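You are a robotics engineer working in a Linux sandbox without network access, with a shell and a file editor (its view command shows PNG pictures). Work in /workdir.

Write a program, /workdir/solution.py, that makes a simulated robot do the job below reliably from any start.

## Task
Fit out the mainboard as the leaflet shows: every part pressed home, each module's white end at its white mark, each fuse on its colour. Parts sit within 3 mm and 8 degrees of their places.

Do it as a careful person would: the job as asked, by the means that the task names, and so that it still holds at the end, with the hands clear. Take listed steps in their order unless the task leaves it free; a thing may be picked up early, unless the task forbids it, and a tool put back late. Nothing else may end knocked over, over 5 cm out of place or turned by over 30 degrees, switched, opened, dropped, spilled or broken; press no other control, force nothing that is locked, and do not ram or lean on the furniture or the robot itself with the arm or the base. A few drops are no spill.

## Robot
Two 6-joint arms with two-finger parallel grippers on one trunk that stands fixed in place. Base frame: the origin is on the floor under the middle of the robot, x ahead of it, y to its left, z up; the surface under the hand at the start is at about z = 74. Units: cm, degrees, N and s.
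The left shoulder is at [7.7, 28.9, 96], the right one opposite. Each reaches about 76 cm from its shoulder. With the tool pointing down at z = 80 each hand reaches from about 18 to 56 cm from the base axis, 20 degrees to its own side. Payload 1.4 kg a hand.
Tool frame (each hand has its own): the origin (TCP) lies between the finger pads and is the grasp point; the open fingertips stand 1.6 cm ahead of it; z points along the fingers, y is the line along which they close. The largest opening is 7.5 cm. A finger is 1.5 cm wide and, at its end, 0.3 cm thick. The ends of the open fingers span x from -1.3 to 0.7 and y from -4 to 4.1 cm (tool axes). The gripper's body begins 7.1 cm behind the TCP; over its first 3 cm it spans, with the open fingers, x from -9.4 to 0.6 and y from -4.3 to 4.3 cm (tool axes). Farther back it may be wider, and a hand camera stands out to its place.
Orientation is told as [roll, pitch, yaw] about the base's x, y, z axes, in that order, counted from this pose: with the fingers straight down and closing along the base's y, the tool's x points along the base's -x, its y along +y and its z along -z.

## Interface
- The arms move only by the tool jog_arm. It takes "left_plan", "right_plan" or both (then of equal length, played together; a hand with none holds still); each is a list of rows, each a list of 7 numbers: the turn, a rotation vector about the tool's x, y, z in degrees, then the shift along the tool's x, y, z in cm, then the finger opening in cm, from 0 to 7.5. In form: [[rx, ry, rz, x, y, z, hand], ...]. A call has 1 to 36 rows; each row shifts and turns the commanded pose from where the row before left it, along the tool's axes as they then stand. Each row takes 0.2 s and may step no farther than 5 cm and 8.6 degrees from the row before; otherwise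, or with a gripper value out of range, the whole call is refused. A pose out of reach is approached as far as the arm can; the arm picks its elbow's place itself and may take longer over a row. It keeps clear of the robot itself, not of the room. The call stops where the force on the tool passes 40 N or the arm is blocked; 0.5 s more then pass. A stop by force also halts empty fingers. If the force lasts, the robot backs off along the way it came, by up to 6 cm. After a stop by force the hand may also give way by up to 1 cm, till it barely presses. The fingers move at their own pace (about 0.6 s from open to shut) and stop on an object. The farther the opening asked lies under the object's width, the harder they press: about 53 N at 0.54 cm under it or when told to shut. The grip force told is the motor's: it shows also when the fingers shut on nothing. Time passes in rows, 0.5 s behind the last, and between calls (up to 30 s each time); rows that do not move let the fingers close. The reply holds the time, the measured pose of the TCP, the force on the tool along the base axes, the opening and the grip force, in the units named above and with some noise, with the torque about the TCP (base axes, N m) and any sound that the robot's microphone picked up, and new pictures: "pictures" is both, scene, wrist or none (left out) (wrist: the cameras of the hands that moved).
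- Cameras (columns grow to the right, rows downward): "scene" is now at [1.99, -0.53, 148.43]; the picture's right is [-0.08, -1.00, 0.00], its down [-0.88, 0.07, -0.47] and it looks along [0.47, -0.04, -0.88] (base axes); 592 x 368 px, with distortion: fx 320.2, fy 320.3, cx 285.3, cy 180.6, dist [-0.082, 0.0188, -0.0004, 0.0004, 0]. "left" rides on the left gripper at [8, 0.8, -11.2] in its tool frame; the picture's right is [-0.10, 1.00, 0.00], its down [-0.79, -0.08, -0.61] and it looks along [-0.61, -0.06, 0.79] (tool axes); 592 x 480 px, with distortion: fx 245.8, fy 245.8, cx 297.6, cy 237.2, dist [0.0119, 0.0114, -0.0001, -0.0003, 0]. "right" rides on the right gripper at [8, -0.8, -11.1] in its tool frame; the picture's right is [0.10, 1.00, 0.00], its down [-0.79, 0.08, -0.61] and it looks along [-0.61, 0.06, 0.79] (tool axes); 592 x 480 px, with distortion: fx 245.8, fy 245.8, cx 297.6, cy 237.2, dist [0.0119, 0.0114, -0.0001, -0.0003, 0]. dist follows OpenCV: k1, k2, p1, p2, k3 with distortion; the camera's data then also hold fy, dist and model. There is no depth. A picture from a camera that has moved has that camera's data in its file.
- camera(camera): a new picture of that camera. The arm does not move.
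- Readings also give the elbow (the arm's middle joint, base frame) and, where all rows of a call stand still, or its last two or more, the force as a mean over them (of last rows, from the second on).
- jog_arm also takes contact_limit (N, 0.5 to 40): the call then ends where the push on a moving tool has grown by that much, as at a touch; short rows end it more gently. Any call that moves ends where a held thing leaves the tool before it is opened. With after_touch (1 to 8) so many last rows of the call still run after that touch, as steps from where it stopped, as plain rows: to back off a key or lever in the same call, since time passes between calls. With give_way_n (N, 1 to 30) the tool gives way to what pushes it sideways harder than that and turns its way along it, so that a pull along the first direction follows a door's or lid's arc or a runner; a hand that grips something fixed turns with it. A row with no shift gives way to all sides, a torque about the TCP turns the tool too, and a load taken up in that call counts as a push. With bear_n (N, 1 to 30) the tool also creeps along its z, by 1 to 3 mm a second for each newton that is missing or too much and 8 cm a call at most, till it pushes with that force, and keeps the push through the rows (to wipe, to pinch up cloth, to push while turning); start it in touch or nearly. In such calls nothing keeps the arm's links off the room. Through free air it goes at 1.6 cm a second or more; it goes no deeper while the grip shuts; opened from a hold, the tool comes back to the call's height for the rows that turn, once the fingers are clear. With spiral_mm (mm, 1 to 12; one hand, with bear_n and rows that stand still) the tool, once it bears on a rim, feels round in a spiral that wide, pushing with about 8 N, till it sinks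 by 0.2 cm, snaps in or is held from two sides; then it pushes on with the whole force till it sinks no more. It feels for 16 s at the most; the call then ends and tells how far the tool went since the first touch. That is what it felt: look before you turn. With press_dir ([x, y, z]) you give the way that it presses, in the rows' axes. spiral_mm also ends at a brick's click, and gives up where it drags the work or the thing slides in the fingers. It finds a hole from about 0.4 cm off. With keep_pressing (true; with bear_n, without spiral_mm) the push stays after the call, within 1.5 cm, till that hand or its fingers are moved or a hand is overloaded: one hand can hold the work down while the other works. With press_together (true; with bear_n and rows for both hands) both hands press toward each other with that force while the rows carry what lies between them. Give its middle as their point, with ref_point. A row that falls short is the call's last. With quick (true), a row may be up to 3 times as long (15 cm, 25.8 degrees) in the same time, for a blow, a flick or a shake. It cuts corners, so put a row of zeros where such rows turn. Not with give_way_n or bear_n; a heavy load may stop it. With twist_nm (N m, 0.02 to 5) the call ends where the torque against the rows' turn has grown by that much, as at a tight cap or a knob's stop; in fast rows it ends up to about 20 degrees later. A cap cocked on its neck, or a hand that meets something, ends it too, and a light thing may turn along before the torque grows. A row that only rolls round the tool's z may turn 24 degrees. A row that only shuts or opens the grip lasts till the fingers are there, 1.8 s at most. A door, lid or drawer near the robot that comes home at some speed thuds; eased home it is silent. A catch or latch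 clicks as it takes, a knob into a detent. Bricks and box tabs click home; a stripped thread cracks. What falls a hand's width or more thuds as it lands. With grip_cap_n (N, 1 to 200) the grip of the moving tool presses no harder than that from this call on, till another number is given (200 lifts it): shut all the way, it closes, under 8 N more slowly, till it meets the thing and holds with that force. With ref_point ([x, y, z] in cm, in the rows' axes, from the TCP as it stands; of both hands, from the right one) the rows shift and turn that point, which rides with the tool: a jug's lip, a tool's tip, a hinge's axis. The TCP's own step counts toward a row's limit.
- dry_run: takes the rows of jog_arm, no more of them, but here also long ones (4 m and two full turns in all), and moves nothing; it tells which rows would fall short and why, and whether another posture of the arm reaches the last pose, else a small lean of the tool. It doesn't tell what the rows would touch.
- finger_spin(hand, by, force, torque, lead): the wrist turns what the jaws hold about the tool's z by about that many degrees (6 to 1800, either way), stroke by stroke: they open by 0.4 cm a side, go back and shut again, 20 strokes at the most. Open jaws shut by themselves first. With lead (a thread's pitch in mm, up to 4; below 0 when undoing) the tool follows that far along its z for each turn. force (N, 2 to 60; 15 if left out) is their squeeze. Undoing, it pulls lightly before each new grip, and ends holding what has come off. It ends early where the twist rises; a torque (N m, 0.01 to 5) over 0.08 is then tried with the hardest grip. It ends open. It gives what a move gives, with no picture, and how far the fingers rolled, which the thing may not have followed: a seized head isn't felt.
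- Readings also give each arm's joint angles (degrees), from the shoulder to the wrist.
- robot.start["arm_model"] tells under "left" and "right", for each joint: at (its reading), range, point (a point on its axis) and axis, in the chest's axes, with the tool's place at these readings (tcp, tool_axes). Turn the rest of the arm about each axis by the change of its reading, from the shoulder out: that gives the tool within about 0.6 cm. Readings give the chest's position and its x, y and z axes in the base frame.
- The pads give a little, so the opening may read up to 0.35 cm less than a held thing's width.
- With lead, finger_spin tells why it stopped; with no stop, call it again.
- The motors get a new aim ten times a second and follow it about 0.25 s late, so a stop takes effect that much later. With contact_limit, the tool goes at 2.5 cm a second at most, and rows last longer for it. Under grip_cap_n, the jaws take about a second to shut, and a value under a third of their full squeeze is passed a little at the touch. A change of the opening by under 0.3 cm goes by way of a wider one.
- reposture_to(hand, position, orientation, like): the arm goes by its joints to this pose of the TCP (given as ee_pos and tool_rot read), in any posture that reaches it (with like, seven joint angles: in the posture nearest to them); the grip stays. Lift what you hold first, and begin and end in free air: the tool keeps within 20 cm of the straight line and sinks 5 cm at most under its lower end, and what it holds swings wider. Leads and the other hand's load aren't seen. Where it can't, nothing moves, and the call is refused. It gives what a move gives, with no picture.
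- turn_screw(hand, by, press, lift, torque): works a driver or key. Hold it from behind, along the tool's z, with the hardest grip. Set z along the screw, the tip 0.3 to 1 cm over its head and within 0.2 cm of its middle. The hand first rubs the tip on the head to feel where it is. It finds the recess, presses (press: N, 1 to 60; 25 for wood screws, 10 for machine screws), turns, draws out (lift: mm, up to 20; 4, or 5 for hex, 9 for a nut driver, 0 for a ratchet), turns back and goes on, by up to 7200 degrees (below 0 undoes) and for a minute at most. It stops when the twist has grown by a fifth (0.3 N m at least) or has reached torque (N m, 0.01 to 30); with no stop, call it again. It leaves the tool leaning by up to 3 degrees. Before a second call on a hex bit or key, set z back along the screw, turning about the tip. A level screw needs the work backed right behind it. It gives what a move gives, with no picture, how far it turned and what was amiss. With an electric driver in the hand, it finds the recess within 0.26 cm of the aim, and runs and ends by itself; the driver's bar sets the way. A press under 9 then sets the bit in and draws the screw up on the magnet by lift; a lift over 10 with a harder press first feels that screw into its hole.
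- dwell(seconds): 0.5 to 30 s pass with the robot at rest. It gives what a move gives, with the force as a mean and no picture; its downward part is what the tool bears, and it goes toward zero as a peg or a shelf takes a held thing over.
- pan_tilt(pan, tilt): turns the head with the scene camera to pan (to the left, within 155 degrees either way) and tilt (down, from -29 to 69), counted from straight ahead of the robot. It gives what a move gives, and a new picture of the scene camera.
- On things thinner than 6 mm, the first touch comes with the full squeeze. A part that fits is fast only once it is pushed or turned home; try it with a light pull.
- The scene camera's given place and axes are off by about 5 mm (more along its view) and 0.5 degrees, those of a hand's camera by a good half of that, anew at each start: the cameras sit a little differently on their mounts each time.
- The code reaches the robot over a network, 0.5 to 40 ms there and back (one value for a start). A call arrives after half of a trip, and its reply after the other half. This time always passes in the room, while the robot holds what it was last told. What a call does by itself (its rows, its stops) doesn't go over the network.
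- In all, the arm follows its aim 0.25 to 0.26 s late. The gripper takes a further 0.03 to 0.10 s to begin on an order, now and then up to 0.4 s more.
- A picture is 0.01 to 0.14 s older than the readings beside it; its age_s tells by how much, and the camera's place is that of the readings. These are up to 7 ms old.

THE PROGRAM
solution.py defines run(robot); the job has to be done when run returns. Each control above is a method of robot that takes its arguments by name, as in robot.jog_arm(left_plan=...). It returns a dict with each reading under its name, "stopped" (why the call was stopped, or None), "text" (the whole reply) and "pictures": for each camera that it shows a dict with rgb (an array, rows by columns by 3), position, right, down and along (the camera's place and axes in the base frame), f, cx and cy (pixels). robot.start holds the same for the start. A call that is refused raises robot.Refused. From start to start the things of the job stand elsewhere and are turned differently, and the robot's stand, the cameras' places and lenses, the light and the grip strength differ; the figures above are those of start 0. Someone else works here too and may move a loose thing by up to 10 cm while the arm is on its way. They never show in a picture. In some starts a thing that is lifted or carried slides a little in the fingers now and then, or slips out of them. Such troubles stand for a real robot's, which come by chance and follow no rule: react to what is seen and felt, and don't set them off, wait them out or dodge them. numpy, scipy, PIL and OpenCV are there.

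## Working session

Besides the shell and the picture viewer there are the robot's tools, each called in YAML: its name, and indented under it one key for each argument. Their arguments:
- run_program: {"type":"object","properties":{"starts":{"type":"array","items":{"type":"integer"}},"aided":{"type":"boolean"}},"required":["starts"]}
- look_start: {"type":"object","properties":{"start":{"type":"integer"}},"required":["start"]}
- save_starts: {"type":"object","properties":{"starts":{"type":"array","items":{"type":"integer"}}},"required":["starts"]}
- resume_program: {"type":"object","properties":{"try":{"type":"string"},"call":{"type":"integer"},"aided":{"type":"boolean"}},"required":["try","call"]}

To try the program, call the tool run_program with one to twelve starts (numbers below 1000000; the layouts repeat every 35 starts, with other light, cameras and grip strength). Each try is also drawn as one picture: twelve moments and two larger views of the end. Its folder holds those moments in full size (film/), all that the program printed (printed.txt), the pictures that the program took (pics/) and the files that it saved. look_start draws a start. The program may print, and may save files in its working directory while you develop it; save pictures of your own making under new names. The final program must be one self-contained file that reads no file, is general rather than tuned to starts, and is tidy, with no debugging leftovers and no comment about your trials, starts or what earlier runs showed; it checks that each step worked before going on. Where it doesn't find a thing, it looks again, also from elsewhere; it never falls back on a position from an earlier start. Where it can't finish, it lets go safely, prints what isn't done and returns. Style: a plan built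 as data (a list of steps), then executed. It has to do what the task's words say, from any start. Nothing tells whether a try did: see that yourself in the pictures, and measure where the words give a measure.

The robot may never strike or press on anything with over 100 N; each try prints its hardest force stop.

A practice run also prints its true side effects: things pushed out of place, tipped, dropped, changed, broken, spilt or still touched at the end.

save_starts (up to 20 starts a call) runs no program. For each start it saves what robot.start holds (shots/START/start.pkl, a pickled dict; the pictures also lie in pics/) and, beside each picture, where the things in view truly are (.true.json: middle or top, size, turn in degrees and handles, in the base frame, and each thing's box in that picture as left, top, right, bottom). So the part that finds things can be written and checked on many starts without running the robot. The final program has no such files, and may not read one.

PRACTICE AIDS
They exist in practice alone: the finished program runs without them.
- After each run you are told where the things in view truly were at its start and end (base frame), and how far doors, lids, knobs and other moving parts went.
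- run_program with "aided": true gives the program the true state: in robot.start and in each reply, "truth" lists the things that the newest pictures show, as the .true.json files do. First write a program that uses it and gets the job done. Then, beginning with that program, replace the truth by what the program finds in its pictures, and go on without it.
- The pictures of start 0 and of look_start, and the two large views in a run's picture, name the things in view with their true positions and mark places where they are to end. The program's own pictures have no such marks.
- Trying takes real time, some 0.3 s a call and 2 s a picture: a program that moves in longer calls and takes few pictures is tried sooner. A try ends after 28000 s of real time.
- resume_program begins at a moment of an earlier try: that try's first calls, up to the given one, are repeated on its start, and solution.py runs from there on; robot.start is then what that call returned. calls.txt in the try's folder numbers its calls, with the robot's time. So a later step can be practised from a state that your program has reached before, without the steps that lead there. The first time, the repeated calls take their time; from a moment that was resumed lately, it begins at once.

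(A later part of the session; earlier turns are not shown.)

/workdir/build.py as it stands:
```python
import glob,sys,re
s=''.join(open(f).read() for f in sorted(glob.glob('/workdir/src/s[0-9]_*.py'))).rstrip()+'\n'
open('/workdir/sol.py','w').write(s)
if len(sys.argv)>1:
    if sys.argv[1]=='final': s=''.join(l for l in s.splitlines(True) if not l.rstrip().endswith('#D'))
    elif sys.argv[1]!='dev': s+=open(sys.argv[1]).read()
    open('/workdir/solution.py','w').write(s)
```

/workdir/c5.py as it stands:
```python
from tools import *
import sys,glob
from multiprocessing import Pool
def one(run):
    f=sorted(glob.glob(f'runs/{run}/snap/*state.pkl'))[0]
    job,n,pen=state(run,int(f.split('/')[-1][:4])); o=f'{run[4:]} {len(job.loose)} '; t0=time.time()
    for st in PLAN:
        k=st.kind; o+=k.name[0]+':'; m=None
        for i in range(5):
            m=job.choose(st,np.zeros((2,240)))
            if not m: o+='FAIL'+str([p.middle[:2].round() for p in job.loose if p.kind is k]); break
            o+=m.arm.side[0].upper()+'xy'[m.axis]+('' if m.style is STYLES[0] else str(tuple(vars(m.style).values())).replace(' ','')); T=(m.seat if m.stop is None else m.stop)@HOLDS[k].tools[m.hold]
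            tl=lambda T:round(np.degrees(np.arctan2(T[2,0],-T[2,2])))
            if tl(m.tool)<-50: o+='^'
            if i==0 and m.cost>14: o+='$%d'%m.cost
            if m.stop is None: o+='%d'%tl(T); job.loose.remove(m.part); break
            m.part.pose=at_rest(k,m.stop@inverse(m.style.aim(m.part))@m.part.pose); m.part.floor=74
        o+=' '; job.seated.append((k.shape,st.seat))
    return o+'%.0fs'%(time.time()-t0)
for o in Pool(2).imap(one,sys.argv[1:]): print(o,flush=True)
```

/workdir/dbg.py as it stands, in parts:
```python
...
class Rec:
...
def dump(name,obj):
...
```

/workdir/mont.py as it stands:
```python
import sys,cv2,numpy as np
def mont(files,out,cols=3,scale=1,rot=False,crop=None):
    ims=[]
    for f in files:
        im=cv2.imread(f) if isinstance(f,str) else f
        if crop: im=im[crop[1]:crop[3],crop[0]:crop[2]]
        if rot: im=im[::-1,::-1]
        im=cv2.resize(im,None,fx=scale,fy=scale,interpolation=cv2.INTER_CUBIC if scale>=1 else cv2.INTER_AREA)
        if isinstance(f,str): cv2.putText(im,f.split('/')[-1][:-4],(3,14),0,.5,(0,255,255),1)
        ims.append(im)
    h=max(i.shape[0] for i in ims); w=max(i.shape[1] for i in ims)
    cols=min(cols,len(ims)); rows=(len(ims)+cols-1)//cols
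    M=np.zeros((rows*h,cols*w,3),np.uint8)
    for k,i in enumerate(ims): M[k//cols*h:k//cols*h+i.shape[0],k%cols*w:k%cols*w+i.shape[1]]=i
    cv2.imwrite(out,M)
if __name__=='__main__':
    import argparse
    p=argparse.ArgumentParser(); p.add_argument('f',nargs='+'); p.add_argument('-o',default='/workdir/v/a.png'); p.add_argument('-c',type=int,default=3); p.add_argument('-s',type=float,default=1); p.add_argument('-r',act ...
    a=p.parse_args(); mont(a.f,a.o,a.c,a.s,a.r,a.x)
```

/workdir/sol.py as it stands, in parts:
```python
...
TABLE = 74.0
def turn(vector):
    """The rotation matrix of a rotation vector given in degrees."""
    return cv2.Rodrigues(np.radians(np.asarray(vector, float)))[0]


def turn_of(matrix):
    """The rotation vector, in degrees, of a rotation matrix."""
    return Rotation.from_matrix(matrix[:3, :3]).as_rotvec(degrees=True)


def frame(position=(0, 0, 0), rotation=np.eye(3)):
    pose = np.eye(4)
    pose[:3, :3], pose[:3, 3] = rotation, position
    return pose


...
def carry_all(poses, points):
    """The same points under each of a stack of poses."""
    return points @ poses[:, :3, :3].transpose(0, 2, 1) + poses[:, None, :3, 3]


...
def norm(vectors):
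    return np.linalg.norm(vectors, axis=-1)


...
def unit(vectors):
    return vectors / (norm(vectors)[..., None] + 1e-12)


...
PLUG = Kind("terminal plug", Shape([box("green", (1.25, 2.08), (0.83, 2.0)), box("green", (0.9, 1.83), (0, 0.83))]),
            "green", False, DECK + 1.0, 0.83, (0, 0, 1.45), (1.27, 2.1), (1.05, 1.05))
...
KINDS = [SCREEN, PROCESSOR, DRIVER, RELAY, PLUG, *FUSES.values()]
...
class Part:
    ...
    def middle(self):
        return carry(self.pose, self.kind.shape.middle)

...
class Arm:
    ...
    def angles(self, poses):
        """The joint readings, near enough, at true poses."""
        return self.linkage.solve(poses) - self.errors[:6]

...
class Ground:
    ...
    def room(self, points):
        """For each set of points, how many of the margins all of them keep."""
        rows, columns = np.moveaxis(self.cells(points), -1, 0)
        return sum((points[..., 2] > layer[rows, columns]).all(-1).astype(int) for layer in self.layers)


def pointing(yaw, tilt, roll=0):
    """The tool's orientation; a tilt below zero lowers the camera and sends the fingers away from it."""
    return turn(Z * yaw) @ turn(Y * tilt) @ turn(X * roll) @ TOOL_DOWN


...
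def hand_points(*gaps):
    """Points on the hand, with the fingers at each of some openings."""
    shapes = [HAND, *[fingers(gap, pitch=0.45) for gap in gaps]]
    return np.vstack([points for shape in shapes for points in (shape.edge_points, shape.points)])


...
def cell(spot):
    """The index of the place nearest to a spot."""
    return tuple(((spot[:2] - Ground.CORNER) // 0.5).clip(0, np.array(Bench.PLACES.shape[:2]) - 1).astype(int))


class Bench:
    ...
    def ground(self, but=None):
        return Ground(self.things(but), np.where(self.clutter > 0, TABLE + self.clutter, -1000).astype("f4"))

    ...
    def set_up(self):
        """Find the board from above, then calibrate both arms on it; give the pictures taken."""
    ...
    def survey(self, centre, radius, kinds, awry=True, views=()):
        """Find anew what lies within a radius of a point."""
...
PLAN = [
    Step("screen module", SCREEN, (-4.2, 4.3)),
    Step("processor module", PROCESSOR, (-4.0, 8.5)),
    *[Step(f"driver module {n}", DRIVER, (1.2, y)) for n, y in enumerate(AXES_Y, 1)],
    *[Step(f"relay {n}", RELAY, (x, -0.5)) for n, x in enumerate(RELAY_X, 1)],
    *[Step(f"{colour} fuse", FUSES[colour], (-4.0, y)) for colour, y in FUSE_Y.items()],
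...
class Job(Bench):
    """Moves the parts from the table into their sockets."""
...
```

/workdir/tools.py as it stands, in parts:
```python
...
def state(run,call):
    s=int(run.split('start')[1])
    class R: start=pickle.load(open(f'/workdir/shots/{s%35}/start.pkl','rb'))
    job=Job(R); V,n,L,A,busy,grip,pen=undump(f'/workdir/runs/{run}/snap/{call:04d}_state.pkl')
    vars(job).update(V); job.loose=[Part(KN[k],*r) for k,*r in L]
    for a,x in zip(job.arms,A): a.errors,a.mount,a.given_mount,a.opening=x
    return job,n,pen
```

View /workdir/v/a.png

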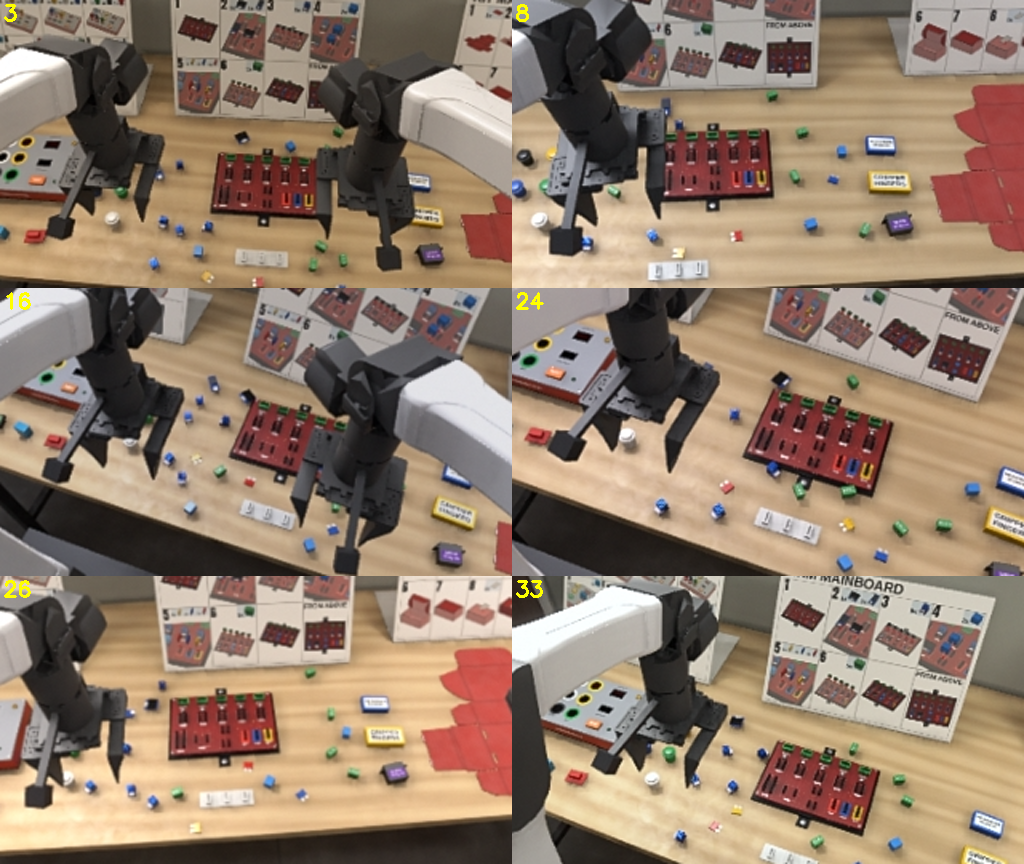

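```bash
cd /workdir && cat fuses.py | head -30; cat dbg.py | head -60; cat > surv.py <<'E'


def run(robot):
    robot = Rec(robot)
    job = Job(robot)
    views = job.set_up()
    job.survey(job.board[:3, 3], 36, KINDS, False, views)
    self = job; penalties = np.zeros((2, 240))
    dump('state', ({k: v for k, v in vars(self).items() if k in ('board', 'rack', 'extent', 'inland', 'clutter', 'site', 'upset', 'plugged')}, len(self.seated), [(p.kind.name, p.pose, p.quality, p.awry, p.floor) for p in self.loose], [(a.errors, a.mount, a.given_mount, a.opening) for a in self.arms], self.busy and self.busy.side, None, penalties))
    print(len(job.loose))
E
python3 build.py surv.py
```

```text
PLAN[:] = PLAN[9:12]
import numpy as np,pickle,cv2,os,time,sys
np.set_printoptions(precision=2,suppress=True,linewidth=220)
OUT=None; N=[0]; T0=time.time(); LAST={}; SN=[0]; ON=[False]
def P(*a):
    global OUT
    if not ON[0]: return
    if OUT is None: OUT=open('out.txt','a')
    print(f'[{N[0]}]',*[f'{x:.2f}' if isinstance(x,(float,np.floating)) else x for x in a],file=OUT,flush=True)
class Rec:
    def __init__(s,r):
        s.r=r; s.start=r.start; s.Refused=r.Refused; s.f=open('log.txt','a'); LAST.update(r.start); ON[0]=True; N[0]=0; SN[0]=0
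        global OUT; OUT=None
        os.makedirs('snap',exist_ok=True)
    def __getattr__(s,name):
        def call(**k):
            t=time.time(); r=getattr(s.r,name)(**k); N[0]+=1; LAST.update(r)
            h='left' if 'left_plan' in k or k.get('camera')=='left' else 'right'
            extra=[l for l in r['text'].split('\n') if l.split(':')[0] not in r and 'allow a turn' not in l]
            pl=k.get(h+'_plan'); o={a:b for a,b in k.items() if 'plan' not in a and a!='pictures'}
            if name=='jog_arm': print(N[0],h[0],len(pl),np.sum(pl,0)[:6],'g%.2f'%pl[-1][6],o,'->',r[h+'_ee_pos'],r[h+'_tool_rot'],'F',r[h+'_ft_force'],'g',r[h+'_finger_gap'],r[h+'_finger_force'],r['stopped'],'t',r['time'],'%.1fs'%(time.time()-t),extra,file=s.f,flush=True)
            else: print(N[0],name,o,'t',r.get('time'),'%.1fs'%(time.time()-t),file=s.f,flush=True)
            if name=='jog_arm' and (o or r['stopped'] or extra): P('   call',o,r['stopped'],extra,'F',r[h+'_ft_force'])
            return r
        return call
def snap(G,v,things,txt='',half=None,n=300):
    if not ON[0]: return
    shape,pose=things[0]; c,z=v.project(G['carry'](pose,shape.middle)); h=half or max(shape.radius*1.6,3.0)*v.f/z; S=n/2/h
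    M=np.array([[S,0,n/2-S*c[0]],[0,S,n/2-S*c[1]]]); im=cv2.warpAffine(v.rgb,M,(n,n),flags=cv2.INTER_CUBIC); im=((np.clip(im,0,255)/255)**.7*255).astype('u1')[:,:,::-1].copy()
    for i,(shape,pose) in enumerate(things):
        e=G['find_edges'](v,shape,pose,things[:i]+things[i+1:],2)
        for u,o,w in zip(v.project(G['carry'](pose,shape.edge_points[e.index]))[0],e.offset,e.weight):
            p=M@[*u,1]; cv2.circle(im,(int(p[0]*8),int(p[1]*8)),5,(0,255,0) if w>0 and abs(o)<.7 else (255,0,255),-1,cv2.LINE_AA,3)
    if v.own_hand: im=im[::-1,::-1].copy()
    txt=f'{N[0]} {txt}'; cv2.putText(im,txt,(2,13),0,.42,(0,0,0),3); cv2.putText(im,txt,(2,13),0,.42,(255,255,255),1)
    SN[0]+=1; cv2.imwrite(f'snap/{N[0]:04d}_{SN[0]:03d}.png',im)
def dump(name,obj):
    if not ON[0]: return
    def enc(o):
        t=type(o).__name__
        if t=='View': return dict(view=1,rgb=cv2.imencode('.png',np.clip(o.rgb*.8+.5,0,255).astype('u1'))[1],pose=o.pose,f=o.f,centre=o.centre,size=o.size,own_hand=enc(o.own_hand),covered=np.packbits(o.covered))
        if t=='Shape': return dict(shape=1,paints=o.paints,corners=o.corners)
        if t in('list','tuple'): return [enc(x) for x in o]
        return o
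    pickle.dump(enc(obj),open(f'snap/{N[0]:04d}_{name}.pkl','wb'))
def true_near(p):
    T=LAST.get('truth') or []
    if not T: return None
    t=min(T,key=lambda t:np.linalg.norm(np.array(t['centre'])-p)); return t['name'],t['centre'],t['yaw'],t['tilt']
```

run_program:
  starts: [29,24,8,3,26,33]

```text
start 29: the program ran to its end; ended at 153 s after 51 calls; force stops 0; side effects: none; picture: runs/039_start29/film.png
truly, at the start (base frame, cm): processor module middle [62.5, 24.6, 74.7], turned 161.0 degrees; screen module middle [70.6, 18.7, 74.7], turned -32.0 degrees; driver module middle [43.0, 15.1, 75.1], turned 50.0 degrees; driver module middle [47.2, 23.3, 75.1], turned -73.0 degrees; driver module middle [51.2, 14.9, 75.1], turned 40.0 degrees; driver module middle [52.2, 24.7, 75.1], turned -10.0 degrees; driver module middle [61.7, 16.8, 75.1], turned -31.0 degrees; blue relay middle [42.7, -7.2, 75.1], turned 36.0 degrees; blue relay middle [46.9, 8.2, 75.1], turned 103.0 degrees; red fuse middle [36.2, -1.5, 74.2], turned 151.0 degrees; blue fuse middle [53.2, -14.7, 74.2], turned -169.0 degrees; yellow fuse middle [41.4, -0.2, 74.6], turned -93.0 degrees; terminal plug middle [58.8, -17.9, 75.0], turned -179.0 degrees; terminal plug middle [47.8, -7.2, 75.0], turned -92.0 degrees; terminal plug middle [52.4, 18.9, 75.0], turned -82.0 degrees; terminal plug middle [44.6, -15.8, 75.0], turned -140.0 degrees
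truly, at the end (base frame, cm): processor module middle [62.5, 24.6, 74.7], turned 161.0 degrees; screen module middle [70.6, 18.7, 74.7], turned -32.0 degrees; driver module middle [43.0, 15.1, 75.1], turned 50.0 degrees; driver module middle [47.2, 23.3, 75.1], turned -73.0 degrees; driver module middle [51.2, 14.9, 75.1], turned 40.0 degrees; driver module middle [52.2, 24.7, 75.1], turned -10.0 degrees; driver module middle [61.7, 16.8, 75.1], turned -31.0 degrees; blue relay middle [42.7, -7.2, 75.1], turned 36.0 degrees; blue relay middle [46.9, 8.2, 75.1], turned 103.0 degrees; red fuse middle [36.2, -1.5, 74.2], turned 151.0 degrees; blue fuse middle [53.2, -14.7, 74.2], turned -169.0 degrees; yellow fuse middle [41.4, -0.2, 74.6], turned -93.0 degrees; terminal plug middle [58.8, -17.9, 75.0], turned -179.0 degrees; terminal plug middle [47.8, -7.2, 75.0], turned -92.0 degrees; terminal plug middle [52.4, 18.9, 75.0], turned -82.0 degrees; terminal plug middle [44.6, -15.8, 75.0], turned -140.0 degrees
17

start 24: the program ran to its end; ended at 150 s after 50 calls; force stops 0; side effects: none; picture: runs/039_start24/film.png
truly, at the start (base frame, cm): processor module middle [59.7, 35.0, 74.7], turned -105.0 degrees; screen module middle [62.8, 20.8, 74.7], turned -20.0 degrees; driver module middle [34.0, 21.2, 75.1], turned -122.0 degrees; driver module middle [31.8, 29.8, 75.1], turned -116.0 degrees; driver module middle [44.0, 15.7, 75.1], turned -26.0 degrees; driver module middle [44.4, 33.8, 75.1], turned -178.0 degrees; driver module middle [52.6, 25.8, 75.1], turned 109.0 degrees; blue relay middle [51.5, -15.2, 75.1], turned -71.0 degrees; blue relay middle [32.6, 0.6, 75.1], turned -131.0 degrees; red fuse middle [39.2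, 22.0, 74.2], turned -121.0 degrees; blue fuse middle [36.3, -4.2, 74.2], turned 176.0 degrees; yellow fuse middle [39.2, 2.0, 74.2], turned -45.0 degrees; terminal plug middle [44.3, 3.3, 75.0], turned 120.0 degrees; terminal plug middle [40.9, -5.8, 75.0], turned 55.0 degrees; terminal plug middle [41.8, 10.6, 75.0], turned -143.0 degrees; terminal plug middle [43.7, -12.0, 75.0], turned -80.0 degrees
truly, at the end (base frame, cm): processor module middle [59.7, 35.0, 74.7], turned -105.0 degrees; screen module middle [62.8, 20.8, 74.7], turned -20.0 degrees; driver module middle [34.0, 21.2, 75.1], turned -122.0 degrees; driver module middle [31.8, 29.8, 75.1], turned -116.0 degrees; driver module middle [44.0, 15.7, 75.1], turned -26.0 degrees; driver module middle [44.4, 33.8, 75.1], turned -178.0 degrees; driver module middle [52.6, 25.8, 75.1], turned 109.0 degrees; blue relay middle [51.5, -15.2, 75.1], turned -71.0 degrees; blue relay middle [32.6, 0.6, 75.1], turned -131.0 degrees; red fuse middle [39.2, 22.0, 74.2], turned -121.0 degrees; blue fuse middle [36.3, -4.2, 74.2], turned 176.0 degrees; yellow fuse middle [39.2, 2.0, 74.2], turned -45.0 degrees; terminal plug middle [44.3, 3.3, 75.0], turned 120.0 degrees; terminal plug middle [40.9, -5.8, 75.0], turned 55.0 degrees; terminal plug middle [41.8, 10.6, 75.0], turned -143.0 degrees; terminal plug middle [43.7, -12.0, 75.0], turned -80.0 degrees
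17

start 8: the program ran to its end; ended at 161 s after 53 calls; force stops 0; side effects: none; picture: runs/039_start8/film.png
truly, at the start (base frame, cm): processor module middle [67.1, 15.3, 74.7], turned -89.0 degrees; screen module middle [59.2, 25.2, 74.7], turned -51.0 degrees; driver module middle [38.3, 15.9, 75.1], turned 119.0 degrees; driver module middle [62.3, 12.2, 75.1], turned 98.0 degrees; driver module middle [37.0, 26.9, 75.1], turned -91.0 degrees; driver module middle [54.1, 21.1, 75.1], turned -91.0 degrees; blue relay middle [54.0, -19.1, 75.1], turned -1.0 degrees; blue relay middle [38.9, -11.5, 75.1], turned 107.0 degrees; red fuse middle [37.8, 1.4, 74.2], turned -85.0 degrees; blue fuse middle [48.8, -17.0, 74.2], turned 154.0 degrees; yellow fuse middle [35.1, 11.3, 74.2], turned -96.0 degrees; terminal plug middle [68.9, -6.7, 75.0], turned 109.0 degrees; terminal plug middle [49.0, -9.6, 75.0], turned 18.0 degrees; terminal plug middle [47.2, 23.4, 75.0], turned -124.0 degrees; terminal plug middle [37.4, -20.8, 75.0], turned -32.0 degrees; terminal plug middle [59.0, -12.0, 75.0], turned 105.0 degrees
truly, at the end (base frame, cm): processor module middle [67.1, 15.3, 74.7], turned -89.0 degrees; screen module middle [59.2, 25.2, 74.7], turned -51.0 degrees; driver module middle [38.3, 15.9, 75.1], turned 119.0 degrees; driver module middle [52.3, 25.7, 75.1], turned 84.0 degrees; driver module middle [62.3, 12.2, 75.1], turned 98.0 degrees; driver module middle [37.0, 26.9, 75.1], turned -91.0 degrees; driver module middle [54.1, 21.1, 75.1], turned -91.0 degrees; blue relay middle [54.0, -19.1, 75.1], turned -1.0 degrees; blue relay middle [38.9, -11.5, 75.1], turned 107.0 degrees; red fuse middle [37.8, 1.4,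 74.2], turned -85.0 degrees; blue fuse middle [48.8, -17.0, 74.2], turned 154.0 degrees; yellow fuse middle [35.1, 11.3, 74.2], turned -96.0 degrees; terminal plug middle [68.9, -6.7, 75.0], turned 109.0 degrees; terminal plug middle [49.0, -9.6, 75.0], turned 18.0 degrees; terminal plug middle [47.2, 23.4, 75.0], turned -124.0 degrees; terminal plug middle [37.4, -20.8, 75.0], turned -32.0 degrees
17

start 3: the program ran to its end; ended at 136 s after 49 calls; force stops 0; side effects: none; picture: runs/039_start3/film.png
truly, at the start (base frame, cm): processor module middle [54.4, 24.1, 74.7], turned -64.0 degrees; screen module middle [65.2, 6.6, 74.7], turned -58.0 degrees; driver module middle [40.3, 16.9, 75.1], turned -70.0 degrees; driver module middle [33.2, 20.7, 75.1], turned 128.0 degrees; driver module middle [56.4, 19.6, 75.1], turned 104.0 degrees; driver module middle [41.5, 11.6, 75.1], turned 179.0 degrees; driver module middle [41.8, 20.5, 75.1], turned -100.0 degrees; blue relay middle [36.0, 12.6, 75.1], turned 178.0 degrees; blue relay middle [63.0, -4.6, 75.1], turned -147.0 degrees; red fuse middle [31.1, 0.9, 74.2], turned -82.0 degrees; blue fuse middle [30.7, -14.3, 74.2], turned -98.0 degrees; yellow fuse middle [31.4, 10.4, 74.2], turned 61.0 degrees; terminal plug middle [68.2, -15.6, 75.0], turned -122.0 degrees; terminal plug middle [34.9, -9.2, 75.0], turned -10.0 degrees; terminal plug middle [36.2, -14.9, 75.0], turned 6.0 degrees; terminal plug middle [62.6, -12.6, 75.0], turned -17.0 degrees
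truly, at the end (base frame, cm): processor module middle [54.4, 24.1, 74.7], turned -64.0 degrees; screen module middle [65.2, 6.6, 74.7], turned -58.0 degrees; driver module middle [40.3, 16.9, 75.1], turned -70.0 degrees; driver module middle [33.2, 20.7, 75.1], turned 128.0 degrees; driver module middle [56.4, 19.6, 75.1], turned 104.0 degrees; driver module middle [41.5, 11.6, 75.1], turned 179.0 degrees; driver module middle [41.8, 20.5, 75.1], turned -100.0 degrees; blue relay middle [36.0, 12.6, 75.1], turned 178.0 degrees; blue relay middle [63.0, -4.6, 75.1], turned -147.0 degrees; red fuse middle [31.1, 0.9, 74.2], turned -82.0 degrees; blue fuse middle [30.7, -14.3, 74.2], turned -98.0 degrees; yellow fuse middle [31.4, 10.4, 74.2], turned 61.0 degrees; terminal plug middle [68.2, -15.6, 75.0], turned -122.0 degrees; terminal plug middle [34.9, -9.2, 75.0], turned -10.0 degrees; terminal plug middle [36.2, -14.9, 75.0], turned 6.0 degrees; terminal plug middle [62.6, -12.6, 75.0], turned -17.0 degrees
17

start 26: the program ran to its end; ended at 147 s after 51 calls; force stops 0; side effects: none; picture: runs/039_start26/film.png
truly, at the start (base frame, cm): processor module middle [62.1, 21.0, 74.7], turned -1.0 degrees; screen module middle [64.1, 15.4, 74.7], turned 174.0 degrees; driver module middle [43.5, 18.2, 75.1], turned -85.0 degrees; driver module middle [44.8, 26.2, 75.1], turned -135.0 degrees; driver module middle [40.7, 14.1, 75.1], turned -140.0 degrees; driver module middle [53.0, 20.0, 75.1], turned 156.0 degrees; driver module middle [69.3, 13.2, 75.1], turned 93.0 degrees; blue relay middle [43.3, -7.7, 75.1], turned -31.0 degrees; blue relay middle [53.4, -24.3, 75.1], turned -17.0 degrees; red fuse middle [47.5, -4.0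, 74.2], turned -8.0 degrees; blue fuse middle [40.5, -13.7, 74.2], turned 35.0 degrees; yellow fuse middle [35.5, 6.3, 74.2], turned -88.0 degrees; terminal plug middle [42.4, 9.6, 75.0], turned -72.0 degrees; terminal plug middle [70.1, -19.5, 75.0], turned -70.0 degrees; terminal plug middle [44.0, -23.9, 75.0], turned 66.0 degrees; terminal plug middle [58.4, -22.1, 75.0], turned 172.0 degrees
truly, at the end (base frame, cm): processor module middle [62.1, 21.0, 74.7], turned -1.0 degrees; screen module middle [64.1, 15.4, 74.7], turned 174.0 degrees; driver module middle [43.5, 18.2, 75.1], turned -85.0 degrees; driver module middle [44.8, 26.2, 75.1], turned -135.0 degrees; driver module middle [40.7, 14.1, 75.1], turned -140.0 degrees; driver module middle [53.0, 20.0, 75.1], turned 156.0 degrees; driver module middle [69.3, 13.2, 75.1], turned 93.0 degrees; blue relay middle [43.3, -7.7, 75.1], turned -31.0 degrees; blue relay middle [53.4, -24.3, 75.1], turned -17.0 degrees; red fuse middle [47.5, -4.0, 74.2], turned -8.0 degrees; blue fuse middle [40.5, -13.7, 74.2], turned 35.0 degrees; yellow fuse middle [35.5, 6.3, 74.2], turned -88.0 degrees; terminal plug middle [42.4, 9.6, 75.0], turned -72.0 degrees; terminal plug middle [70.1, -19.5, 75.0], turned -70.0 degrees; terminal plug middle [44.0, -23.9, 75.0], turned 66.0 degrees; terminal plug middle [58.4, -22.1, 75.0], turned 172.0 degrees
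17

start 33: the program ran to its end; ended at 132 s after 50 calls; force stops 0; side effects: none; picture: runs/039_start33/film.png
truly, at the start (base frame, cm): processor module middle [52.4, 36.2, 74.7], turned -101.0 degrees; screen module middle [62.2, 31.6, 74.7], turned 98.0 degrees; driver module middle [32.8, 30.3, 75.1], turned 177.0 degrees; driver module middle [44.8, 33.1, 75.1], turned -39.0 degrees; driver module middle [55.8, 23.0, 75.1], turned 57.0 degrees; driver module middle [45.9, 25.6, 75.1], turned -114.0 degrees; driver module middle [53.7, 30.1, 75.1], turned 30.0 degrees; blue relay middle [45.1, -6.4, 75.1], turned -44.0 degrees; blue relay middle [34.4, 2.2, 75.1], turned 179.0 degrees; red fuse middle [37.4, 25.3, 74.2], turned 79.0 degrees; blue fuse middle [38.8, -1.3, 74.2], turned 52.0 degrees; yellow fuse middle [42.2, 23.0, 74.2], turned -171.0 degrees; terminal plug middle [63.7, 6.0, 75.0], turned 175.0 degrees; terminal plug middle [55.0, -6.8, 75.0], turned -100.0 degrees; terminal plug middle [32.1, -4.9, 75.0], turned -119.0 degrees; terminal plug middle [59.4, -4.4, 75.0], turned 116.0 degrees
truly, at the end (base frame, cm): processor module middle [52.4, 36.2, 74.7], turned -101.0 degrees; screen module middle [62.2, 31.6, 74.7], turned 98.0 degrees; driver module middle [32.8, 30.3, 75.1], turned 177.0 degrees; driver module middle [44.8, 33.1, 75.1], turned -39.0 degrees; driver module middle [55.8, 23.0, 75.1], turned 57.0 degrees; driver module middle [45.9, 25.6, 75.1], turned -114.0 degrees; driver module middle [53.7, 30.1, 75.1], turned 30.0 degrees; blue relay middle [45.1, -6.4, 75.1], turned -44.0 degrees; blue relay middle [34.4, 2.2, 75.1], turned 179.0 degrees; red fuse middle [37.4, 25.3, 74.2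], turned 79.0 degrees; blue fuse middle [38.8, -1.3, 74.2], turned 52.0 degrees; yellow fuse middle [42.2, 23.0, 74.2], turned -171.0 degrees; terminal plug middle [63.7, 6.0, 75.0], turned 175.0 degrees; terminal plug middle [55.0, -6.8, 75.0], turned -100.0 degrees; terminal plug middle [32.1, -4.9, 75.0], turned -119.0 degrees; terminal plug middle [59.4, -4.4, 75.0], turned 116.0 degrees
17
```

```bash
cd /workdir && python3 build.py final && time python3 c5.py 039_start29 039_start24 039_start8 039_start3 039_start26 039_start33 2>&1 | cut -c1-420
```

```text
start29 17 s:Lx-48 p:LxLy-24 d:Ly-30 d:Ly-36 d:LyRy-42 d:LyRy-36 d:LxRy-30 r:Ry-30 r:Ly-30 r:Rx42 b:Rx42 y:Rx(0.8,0,0.55)Rx42 t:Ly-42 t:Ly-48 t:Ry-48 t:RxRy-42 t:FAIL[array([74.,  1.])] 47s
start24 17 s:Lx-24 p:Ly-18 d:Ly-12 d:Ly-18 d:Ly(0.5,0,0)-18 d:LyLy-18 d:LyLy-24 r:Ly-12 r:Ry-24 r:LxLx-48 b:RxRx-48 y:RxRx-48 t:Ly-18 t:Ly-24 t:Ly-30 t:Ly-48 t:Ly-42 29s
start8 17 s:Lx-24 p:Ly-42 d:Ly-18 d:Ly-24 d:LyLy-24 d:LyRy-30 d:LyRy-24 r:Ry-30 r:Ry-24 r:RxRx-48 b:RxRx-48 y:Lx(0.8,90,0)Rx42 t:Ly-30 t:Ly-36 t:Ry-48 t:Ry-48 t:RyRy-36 71s
start3 17 s:Lx(0.8,15,0)Lx-12 p:Ly-18 d:Ly-24 d:Ly-24 d:Ly-30 d:LyRy-30 d:LyRy-30 r:Ly-24 r:Rx-42 r:Rx42 b:RxRx42 y:LxRx42 t:Ly-30 t:Ly-36 t:Ly-42 t:RxRy-36 t:Ry(0.8,15,0)Ry-24 51s
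start26 17 s:LxLx6 p:Lx-30 d:Ly-30 d:Ly-30 d:LyRy-36 d:LyRy-36 d:LyRy-24 r:Ry-24 r:Ry-24 r:RxRx42 b:RxRx42 y:Lx(0.8,90,0)LxRx42 t:Ly-42 t:Ry-48 t:Ry-48 t:Ry-42 t:Ry-48 41s
start33 17 s:LyLx0 p:Lx6 d:Ly-12 d:Ly-12 d:Ly-18 d:LyLy-18 d:LyLy-24 r:Ly-12 r:Ly-6 r:Lx-48 b:LxRx-48 y:LxRx-48 t:Ly-18 t:Ly-36 t:Lx24 t:Ry-48 t:LxLy-30 41s
real	2m24.352s
user	4m0.977s
sys	0m36.564s
```

```bash
cd /workdir && cat > d3.py <<'E'
from tools import *
import glob,sys
run='039_start29'
f=sorted(glob.glob(f'runs/{run}/snap/*state.pkl'))[0]
job,n,pen=state(run,int(f.split('/')[-1][:4]))
part=max((p for p in job.loose if p.kind is PLUG),key=lambda p:p.middle[0])
print(part.middle,turn_of(part.pose),part.quality,'board',job.board[:3,3],turn_of(job.board),[a.errors[:7] for a in job.arms])
print('clutter along x',[(x,float(job.clutter[cell(np.array([x,1.]))])) for x in range(72,84)])
for ns in (0,12,16):
    job.seated=[(s.kind.shape,s.seat) for s in PLAN[:ns]]
    if ns: job.loose=[part]
    g=job.ground(part)
    for arm in job.arms:
        res={}
        h0=np.degrees(np.arctan2(*(part.middle-arm.linkage.points[0])[1::-1]))
        G_=list(itertools.product(range(-30,31,6),range(-40,-81,-2),range(-110,111,10)))
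        R=np.array([frame((0,0,0),pointing(h0+y,t)@turn(Z*s)) for y,t,s in G_])
        for hz in (0.9,1.3):
            T=R.copy(); T[:,:3,3]=np.r_[part.middle[:2],TABLE+hz]-R[:,:3,:3]@[0,0,1.0]
            pts=carry_all(T,hand_points(3.0)); ok=(g.room(pts)>=2)&(pts[...,2].min(1)>TABLE+0.0)&(pts[:,norm(hand_points(3.0))>4.5,2].min(1)>TABLE+.4)
            u=np.r_[unit((part.middle-arm.linkage.points[0])[:2]),0]; marg=np.full(len(T),-9.)
            for d in np.arange(-6,4,.2):
                T2=T.copy(); T2[:,:3,3]+=d*u; a=arm.angles(T2); lim=arm.linkage.limits
                marg[(a[:,2]>=30)&(np.minimum(a-lim[:,0],lim[:,1]-a).min(1)>5)]=d
            inc=np.degrees(np.arcsin(abs(T[:,2,1]))); o=''
            for lo,hi in ((0,15),(15,27),(27,36),(36,45),(45,55),(55,90)):
                m=np.where(ok&(inc>=lo)&(inc<hi),marg,-9); i=m.argmax(); o+=f' | {hi}: {m[i]:.1f} {G_[i]}'
            print(ns,arm.side[0],hz,o)
E
python3 d3.py | cut -c1-250
```

```text
[73.56  1.05 75.01] [  -0.73    0.4  -179.79] 0.8155518915664125 board [59.05 -0.39 73.88] [ 0.    0.   -0.88] [array([ 0.82,  0.06, -0.1 , -3.25, -0.25, -3.63,  0.36]), array([-1.6 ,  0.64, -0.68,  0.05, -0.24,  1.59,  0.66])]
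clutter along x [(72, 0.0), (73, 0.0), (74, 0.0), (75, 0.0), (76, 0.0), (77, 1.7999999523162842), (78, 3.4000000953674316), (79, 5.0), (80, 6.599999904632568), (81, 8.199999809265137), (82, 9.800000190734863), (83, 11.399999618530273)]
0 l 0.9  | 15: -5.6 (-24, -50, 0) | 27: -9.0 (-30, -40, -110) | 36: -9.0 (-30, -40, -110) | 45: -9.0 (-30, -40, -110) | 55: -9.0 (-30, -40, -110) | 90: -9.0 (-30, -40, -110)
0 l 1.3  | 15: -4.6 (-18, -50, 10) | 27: -3.4 (-12, -52, 20) | 36: -9.0 (-30, -40, -110) | 45: -9.0 (-30, -40, -110) | 55: -9.0 (-30, -40, -110) | 90: -9.0 (-30, -40, -110)
0 r 0.9  | 15: -9.0 (-30, -40, -110) | 27: -9.0 (-30, -40, -110) | 36: -9.0 (-30, -40, -110) | 45: -9.0 (-30, -40, -110) | 55: -9.0 (-30, -40, -110) | 90: -9.0 (-30, -40, -110)
0 r 1.3  | 15: -6.0 (-6, -46, 20) | 27: -5.6 (30, -52, -20) | 36: -9.0 (-30, -40, -110) | 45: -9.0 (-30, -40, -110) | 55: -9.0 (-30, -40, -110) | 90: -9.0 (-30, -40, -110)
12 l 0.9  | 15: -5.6 (-24, -50, 0) | 27: -9.0 (-30, -40, -110) | 36: -9.0 (-30, -40, -110) | 45: -9.0 (-30, -40, -110) | 55: -9.0 (-30, -40, -110) | 90: -9.0 (-30, -40, -110)
12 l 1.3  | 15: -4.6 (-18, -50, 10) | 27: -3.4 (-12, -52, 20) | 36: -9.0 (-30, -40, -110) | 45: -9.0 (-30, -40, -110) | 55: -9.0 (-30, -40, -110) | 90: -9.0 (-30, -40, -110)
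12 r 0.9  | 15: -9.0 (-30, -40, -110) | 27: -9.0 (-30, -40, -110) | 36: -9.0 (-30, -40, -110) | 45: -9.0 (-30, -40, -110) | 55: -9.0 (-30, -40, -110) | 90: -9.0 (-30, -40, -110)
12 r 1.3  | 15: -6.0 (-6, -46, 20) | 27: -5.6 (30, -52, -20) | 36: -9.0 (-30, -40, -110) | 45: -9.0 (-30, -40, -110) | 55: -9.0 (-30, -40, -110) | 90: -9.0 (-30, -40, -110)
16 l 0.9  | 15: -5.6 (-24, -50, 0) | 27: -9.0 (-30, -40, -110) | 36: -9.0 (-30, -40, -110) | 45: -9.0 (-30, -40, -110) | 55: -9.0 (-30, -40, -110) | 90: -9.0 (-30, -40, -110)
16 l 1.3  | 15: -4.6 (-18, -50, 10) | 27: -3.4 (-12, -52, 20) | 36: -9.0 (-30, -40, -110) | 45: -9.0 (-30, -40, -110) | 55: -9.0 (-30, -40, -110) | 90: -9.0 (-30, -40, -110)
16 r 0.9  | 15: -9.0 (-30, -40, -110) | 27: -9.0 (-30, -40, -110) | 36: -9.0 (-30, -40, -110) | 45: -9.0 (-30, -40, -110) | 55: -9.0 (-30, -40, -110) | 90: -9.0 (-30, -40, -110)
16 r 1.3  | 15: -6.0 (-6, -46, 20) | 27: -5.6 (30, -52, -20) | 36: -9.0 (-30, -40, -110) | 45: -9.0 (-30, -40, -110) | 55: -9.0 (-30, -40, -110) | 90: -9.0 (-30, -40, -110)
```

```bash
cd /workdir && cat > d4.py <<'E'
from tools import *
import glob,sys
run='039_start29'
f=sorted(glob.glob(f'runs/{run}/snap/*state.pkl'))[0]
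job,n,pen=state(run,int(f.split('/')[-1][:4]))
part=max((p for p in job.loose if p.kind is PLUG),key=lambda p:p.middle[0])
for ns in (0,12,16):
    job.seated=[(s.kind.shape,s.seat) for s in PLAN[:ns]]
    if ns: job.loose=[part]
    g=job.ground(part)
    for arm in job.arms:
        h0=np.degrees(np.arctan2(*(part.middle-arm.linkage.points[0])[1::-1]))
        G_=list(itertools.product(range(-30,31,6),range(-40,-81,-2),range(-110,111,10)))
        R=np.array([frame((0,0,0),pointing(h0+y,t)@turn(Z*s)) for y,t,s in G_]); o=''
        for hz in (0.6,1.0,1.5,2.0):
            T=R.copy(); T[:,:3,3]=np.r_[part.middle[:2],TABLE+hz]-R[:,:3,:3]@[0,0,1.6]
            pts=carry_all(T,hand_points(0)); ok=(g.room(pts)>=2)&(pts[...,2].min(1)>TABLE+0.0)&(pts[:,norm(hand_points(0))>4.5,2].min(1)>TABLE+.4)
            u=np.r_[unit((part.middle-arm.linkage.points[0])[:2]),0]; marg=np.full(len(T),-9.)
            for d in np.arange(-6,4,.2):
                T2=T.copy(); T2[:,:3,3]+=d*u; a=arm.angles(T2); lim=arm.linkage.limits
                marg[(a[:,2]>=30)&(np.minimum(a-lim[:,0],lim[:,1]-a).min(1)>5)]=d
            m=np.where(ok,marg,-9); i=m.argmax(); o+=f' | {hz}: {m[i]:.1f} {G_[i]}'
        print(ns,arm.side[0],o)
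E
python3 d4.py | cut -c1-250
```

```text
0 l  | 0.6: -0.2 (-24, -56, 70) | 1.0: 0.2 (-24, -58, 70) | 1.5: 1.0 (-24, -62, 70) | 2.0: 1.4 (-24, -64, 70)
0 r  | 0.6: -1.0 (12, -58, -50) | 1.0: -0.6 (-12, -56, 70) | 1.5: 0.2 (-18, -56, 90) | 2.0: 0.6 (-18, -58, 90)
12 l  | 0.6: -0.2 (-24, -56, 70) | 1.0: 0.2 (-24, -58, 70) | 1.5: 1.0 (-24, -62, 70) | 2.0: 1.4 (-24, -64, 70)
12 r  | 0.6: -1.0 (12, -58, -50) | 1.0: -0.6 (-12, -56, 70) | 1.5: 0.2 (-18, -56, 90) | 2.0: 0.6 (-18, -58, 90)
16 l  | 0.6: -0.6 (-6, -56, -90) | 1.0: -0.2 (-24, -52, 90) | 1.5: 0.6 (-6, -62, -90) | 2.0: 0.8 (-6, -64, -90)
16 r  | 0.6: -2.0 (12, -54, -50) | 1.0: -1.4 (12, -56, -50) | 1.5: -0.4 (12, -60, -50) | 2.0: 0.0 (12, -62, -50)
```

```bash
cd /workdir && grep -n -i "stop\|40" runs/038_start105/calls.txt | grep -i stop | head; sed -n 1,3p runs/038_start105/calls.txt | cut -c1-200; ls runs/038_start105/pics | wc -l; ls runs/038_start105/pics | sed -n 500,510p; cat runs/038_start105/printed.txt
```

```text
1 4.1 s jog_arm
2 8.3 s jog_arm
3 9.4 s pan_tilt
602
650_right.png
653_right.json
653_right.png
655_right.json
655_right.png
658_right.json
658_right.png
660_right.json
660_right.png
661_right.json
661_right.png
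blue fuse: the blue fuse does not enter its socket
blue fuse: the blue fuse is not in its socket
blue fuse: stopped in row 2 (right hand): the force on the tool passed its limit at 40 N (the readings are from after the stop); the commanded pose is now the measured one
The mainboard is fitted out.
```

```bash
cd /workdir && python3 build.py dev
```

```text
(no output)
```

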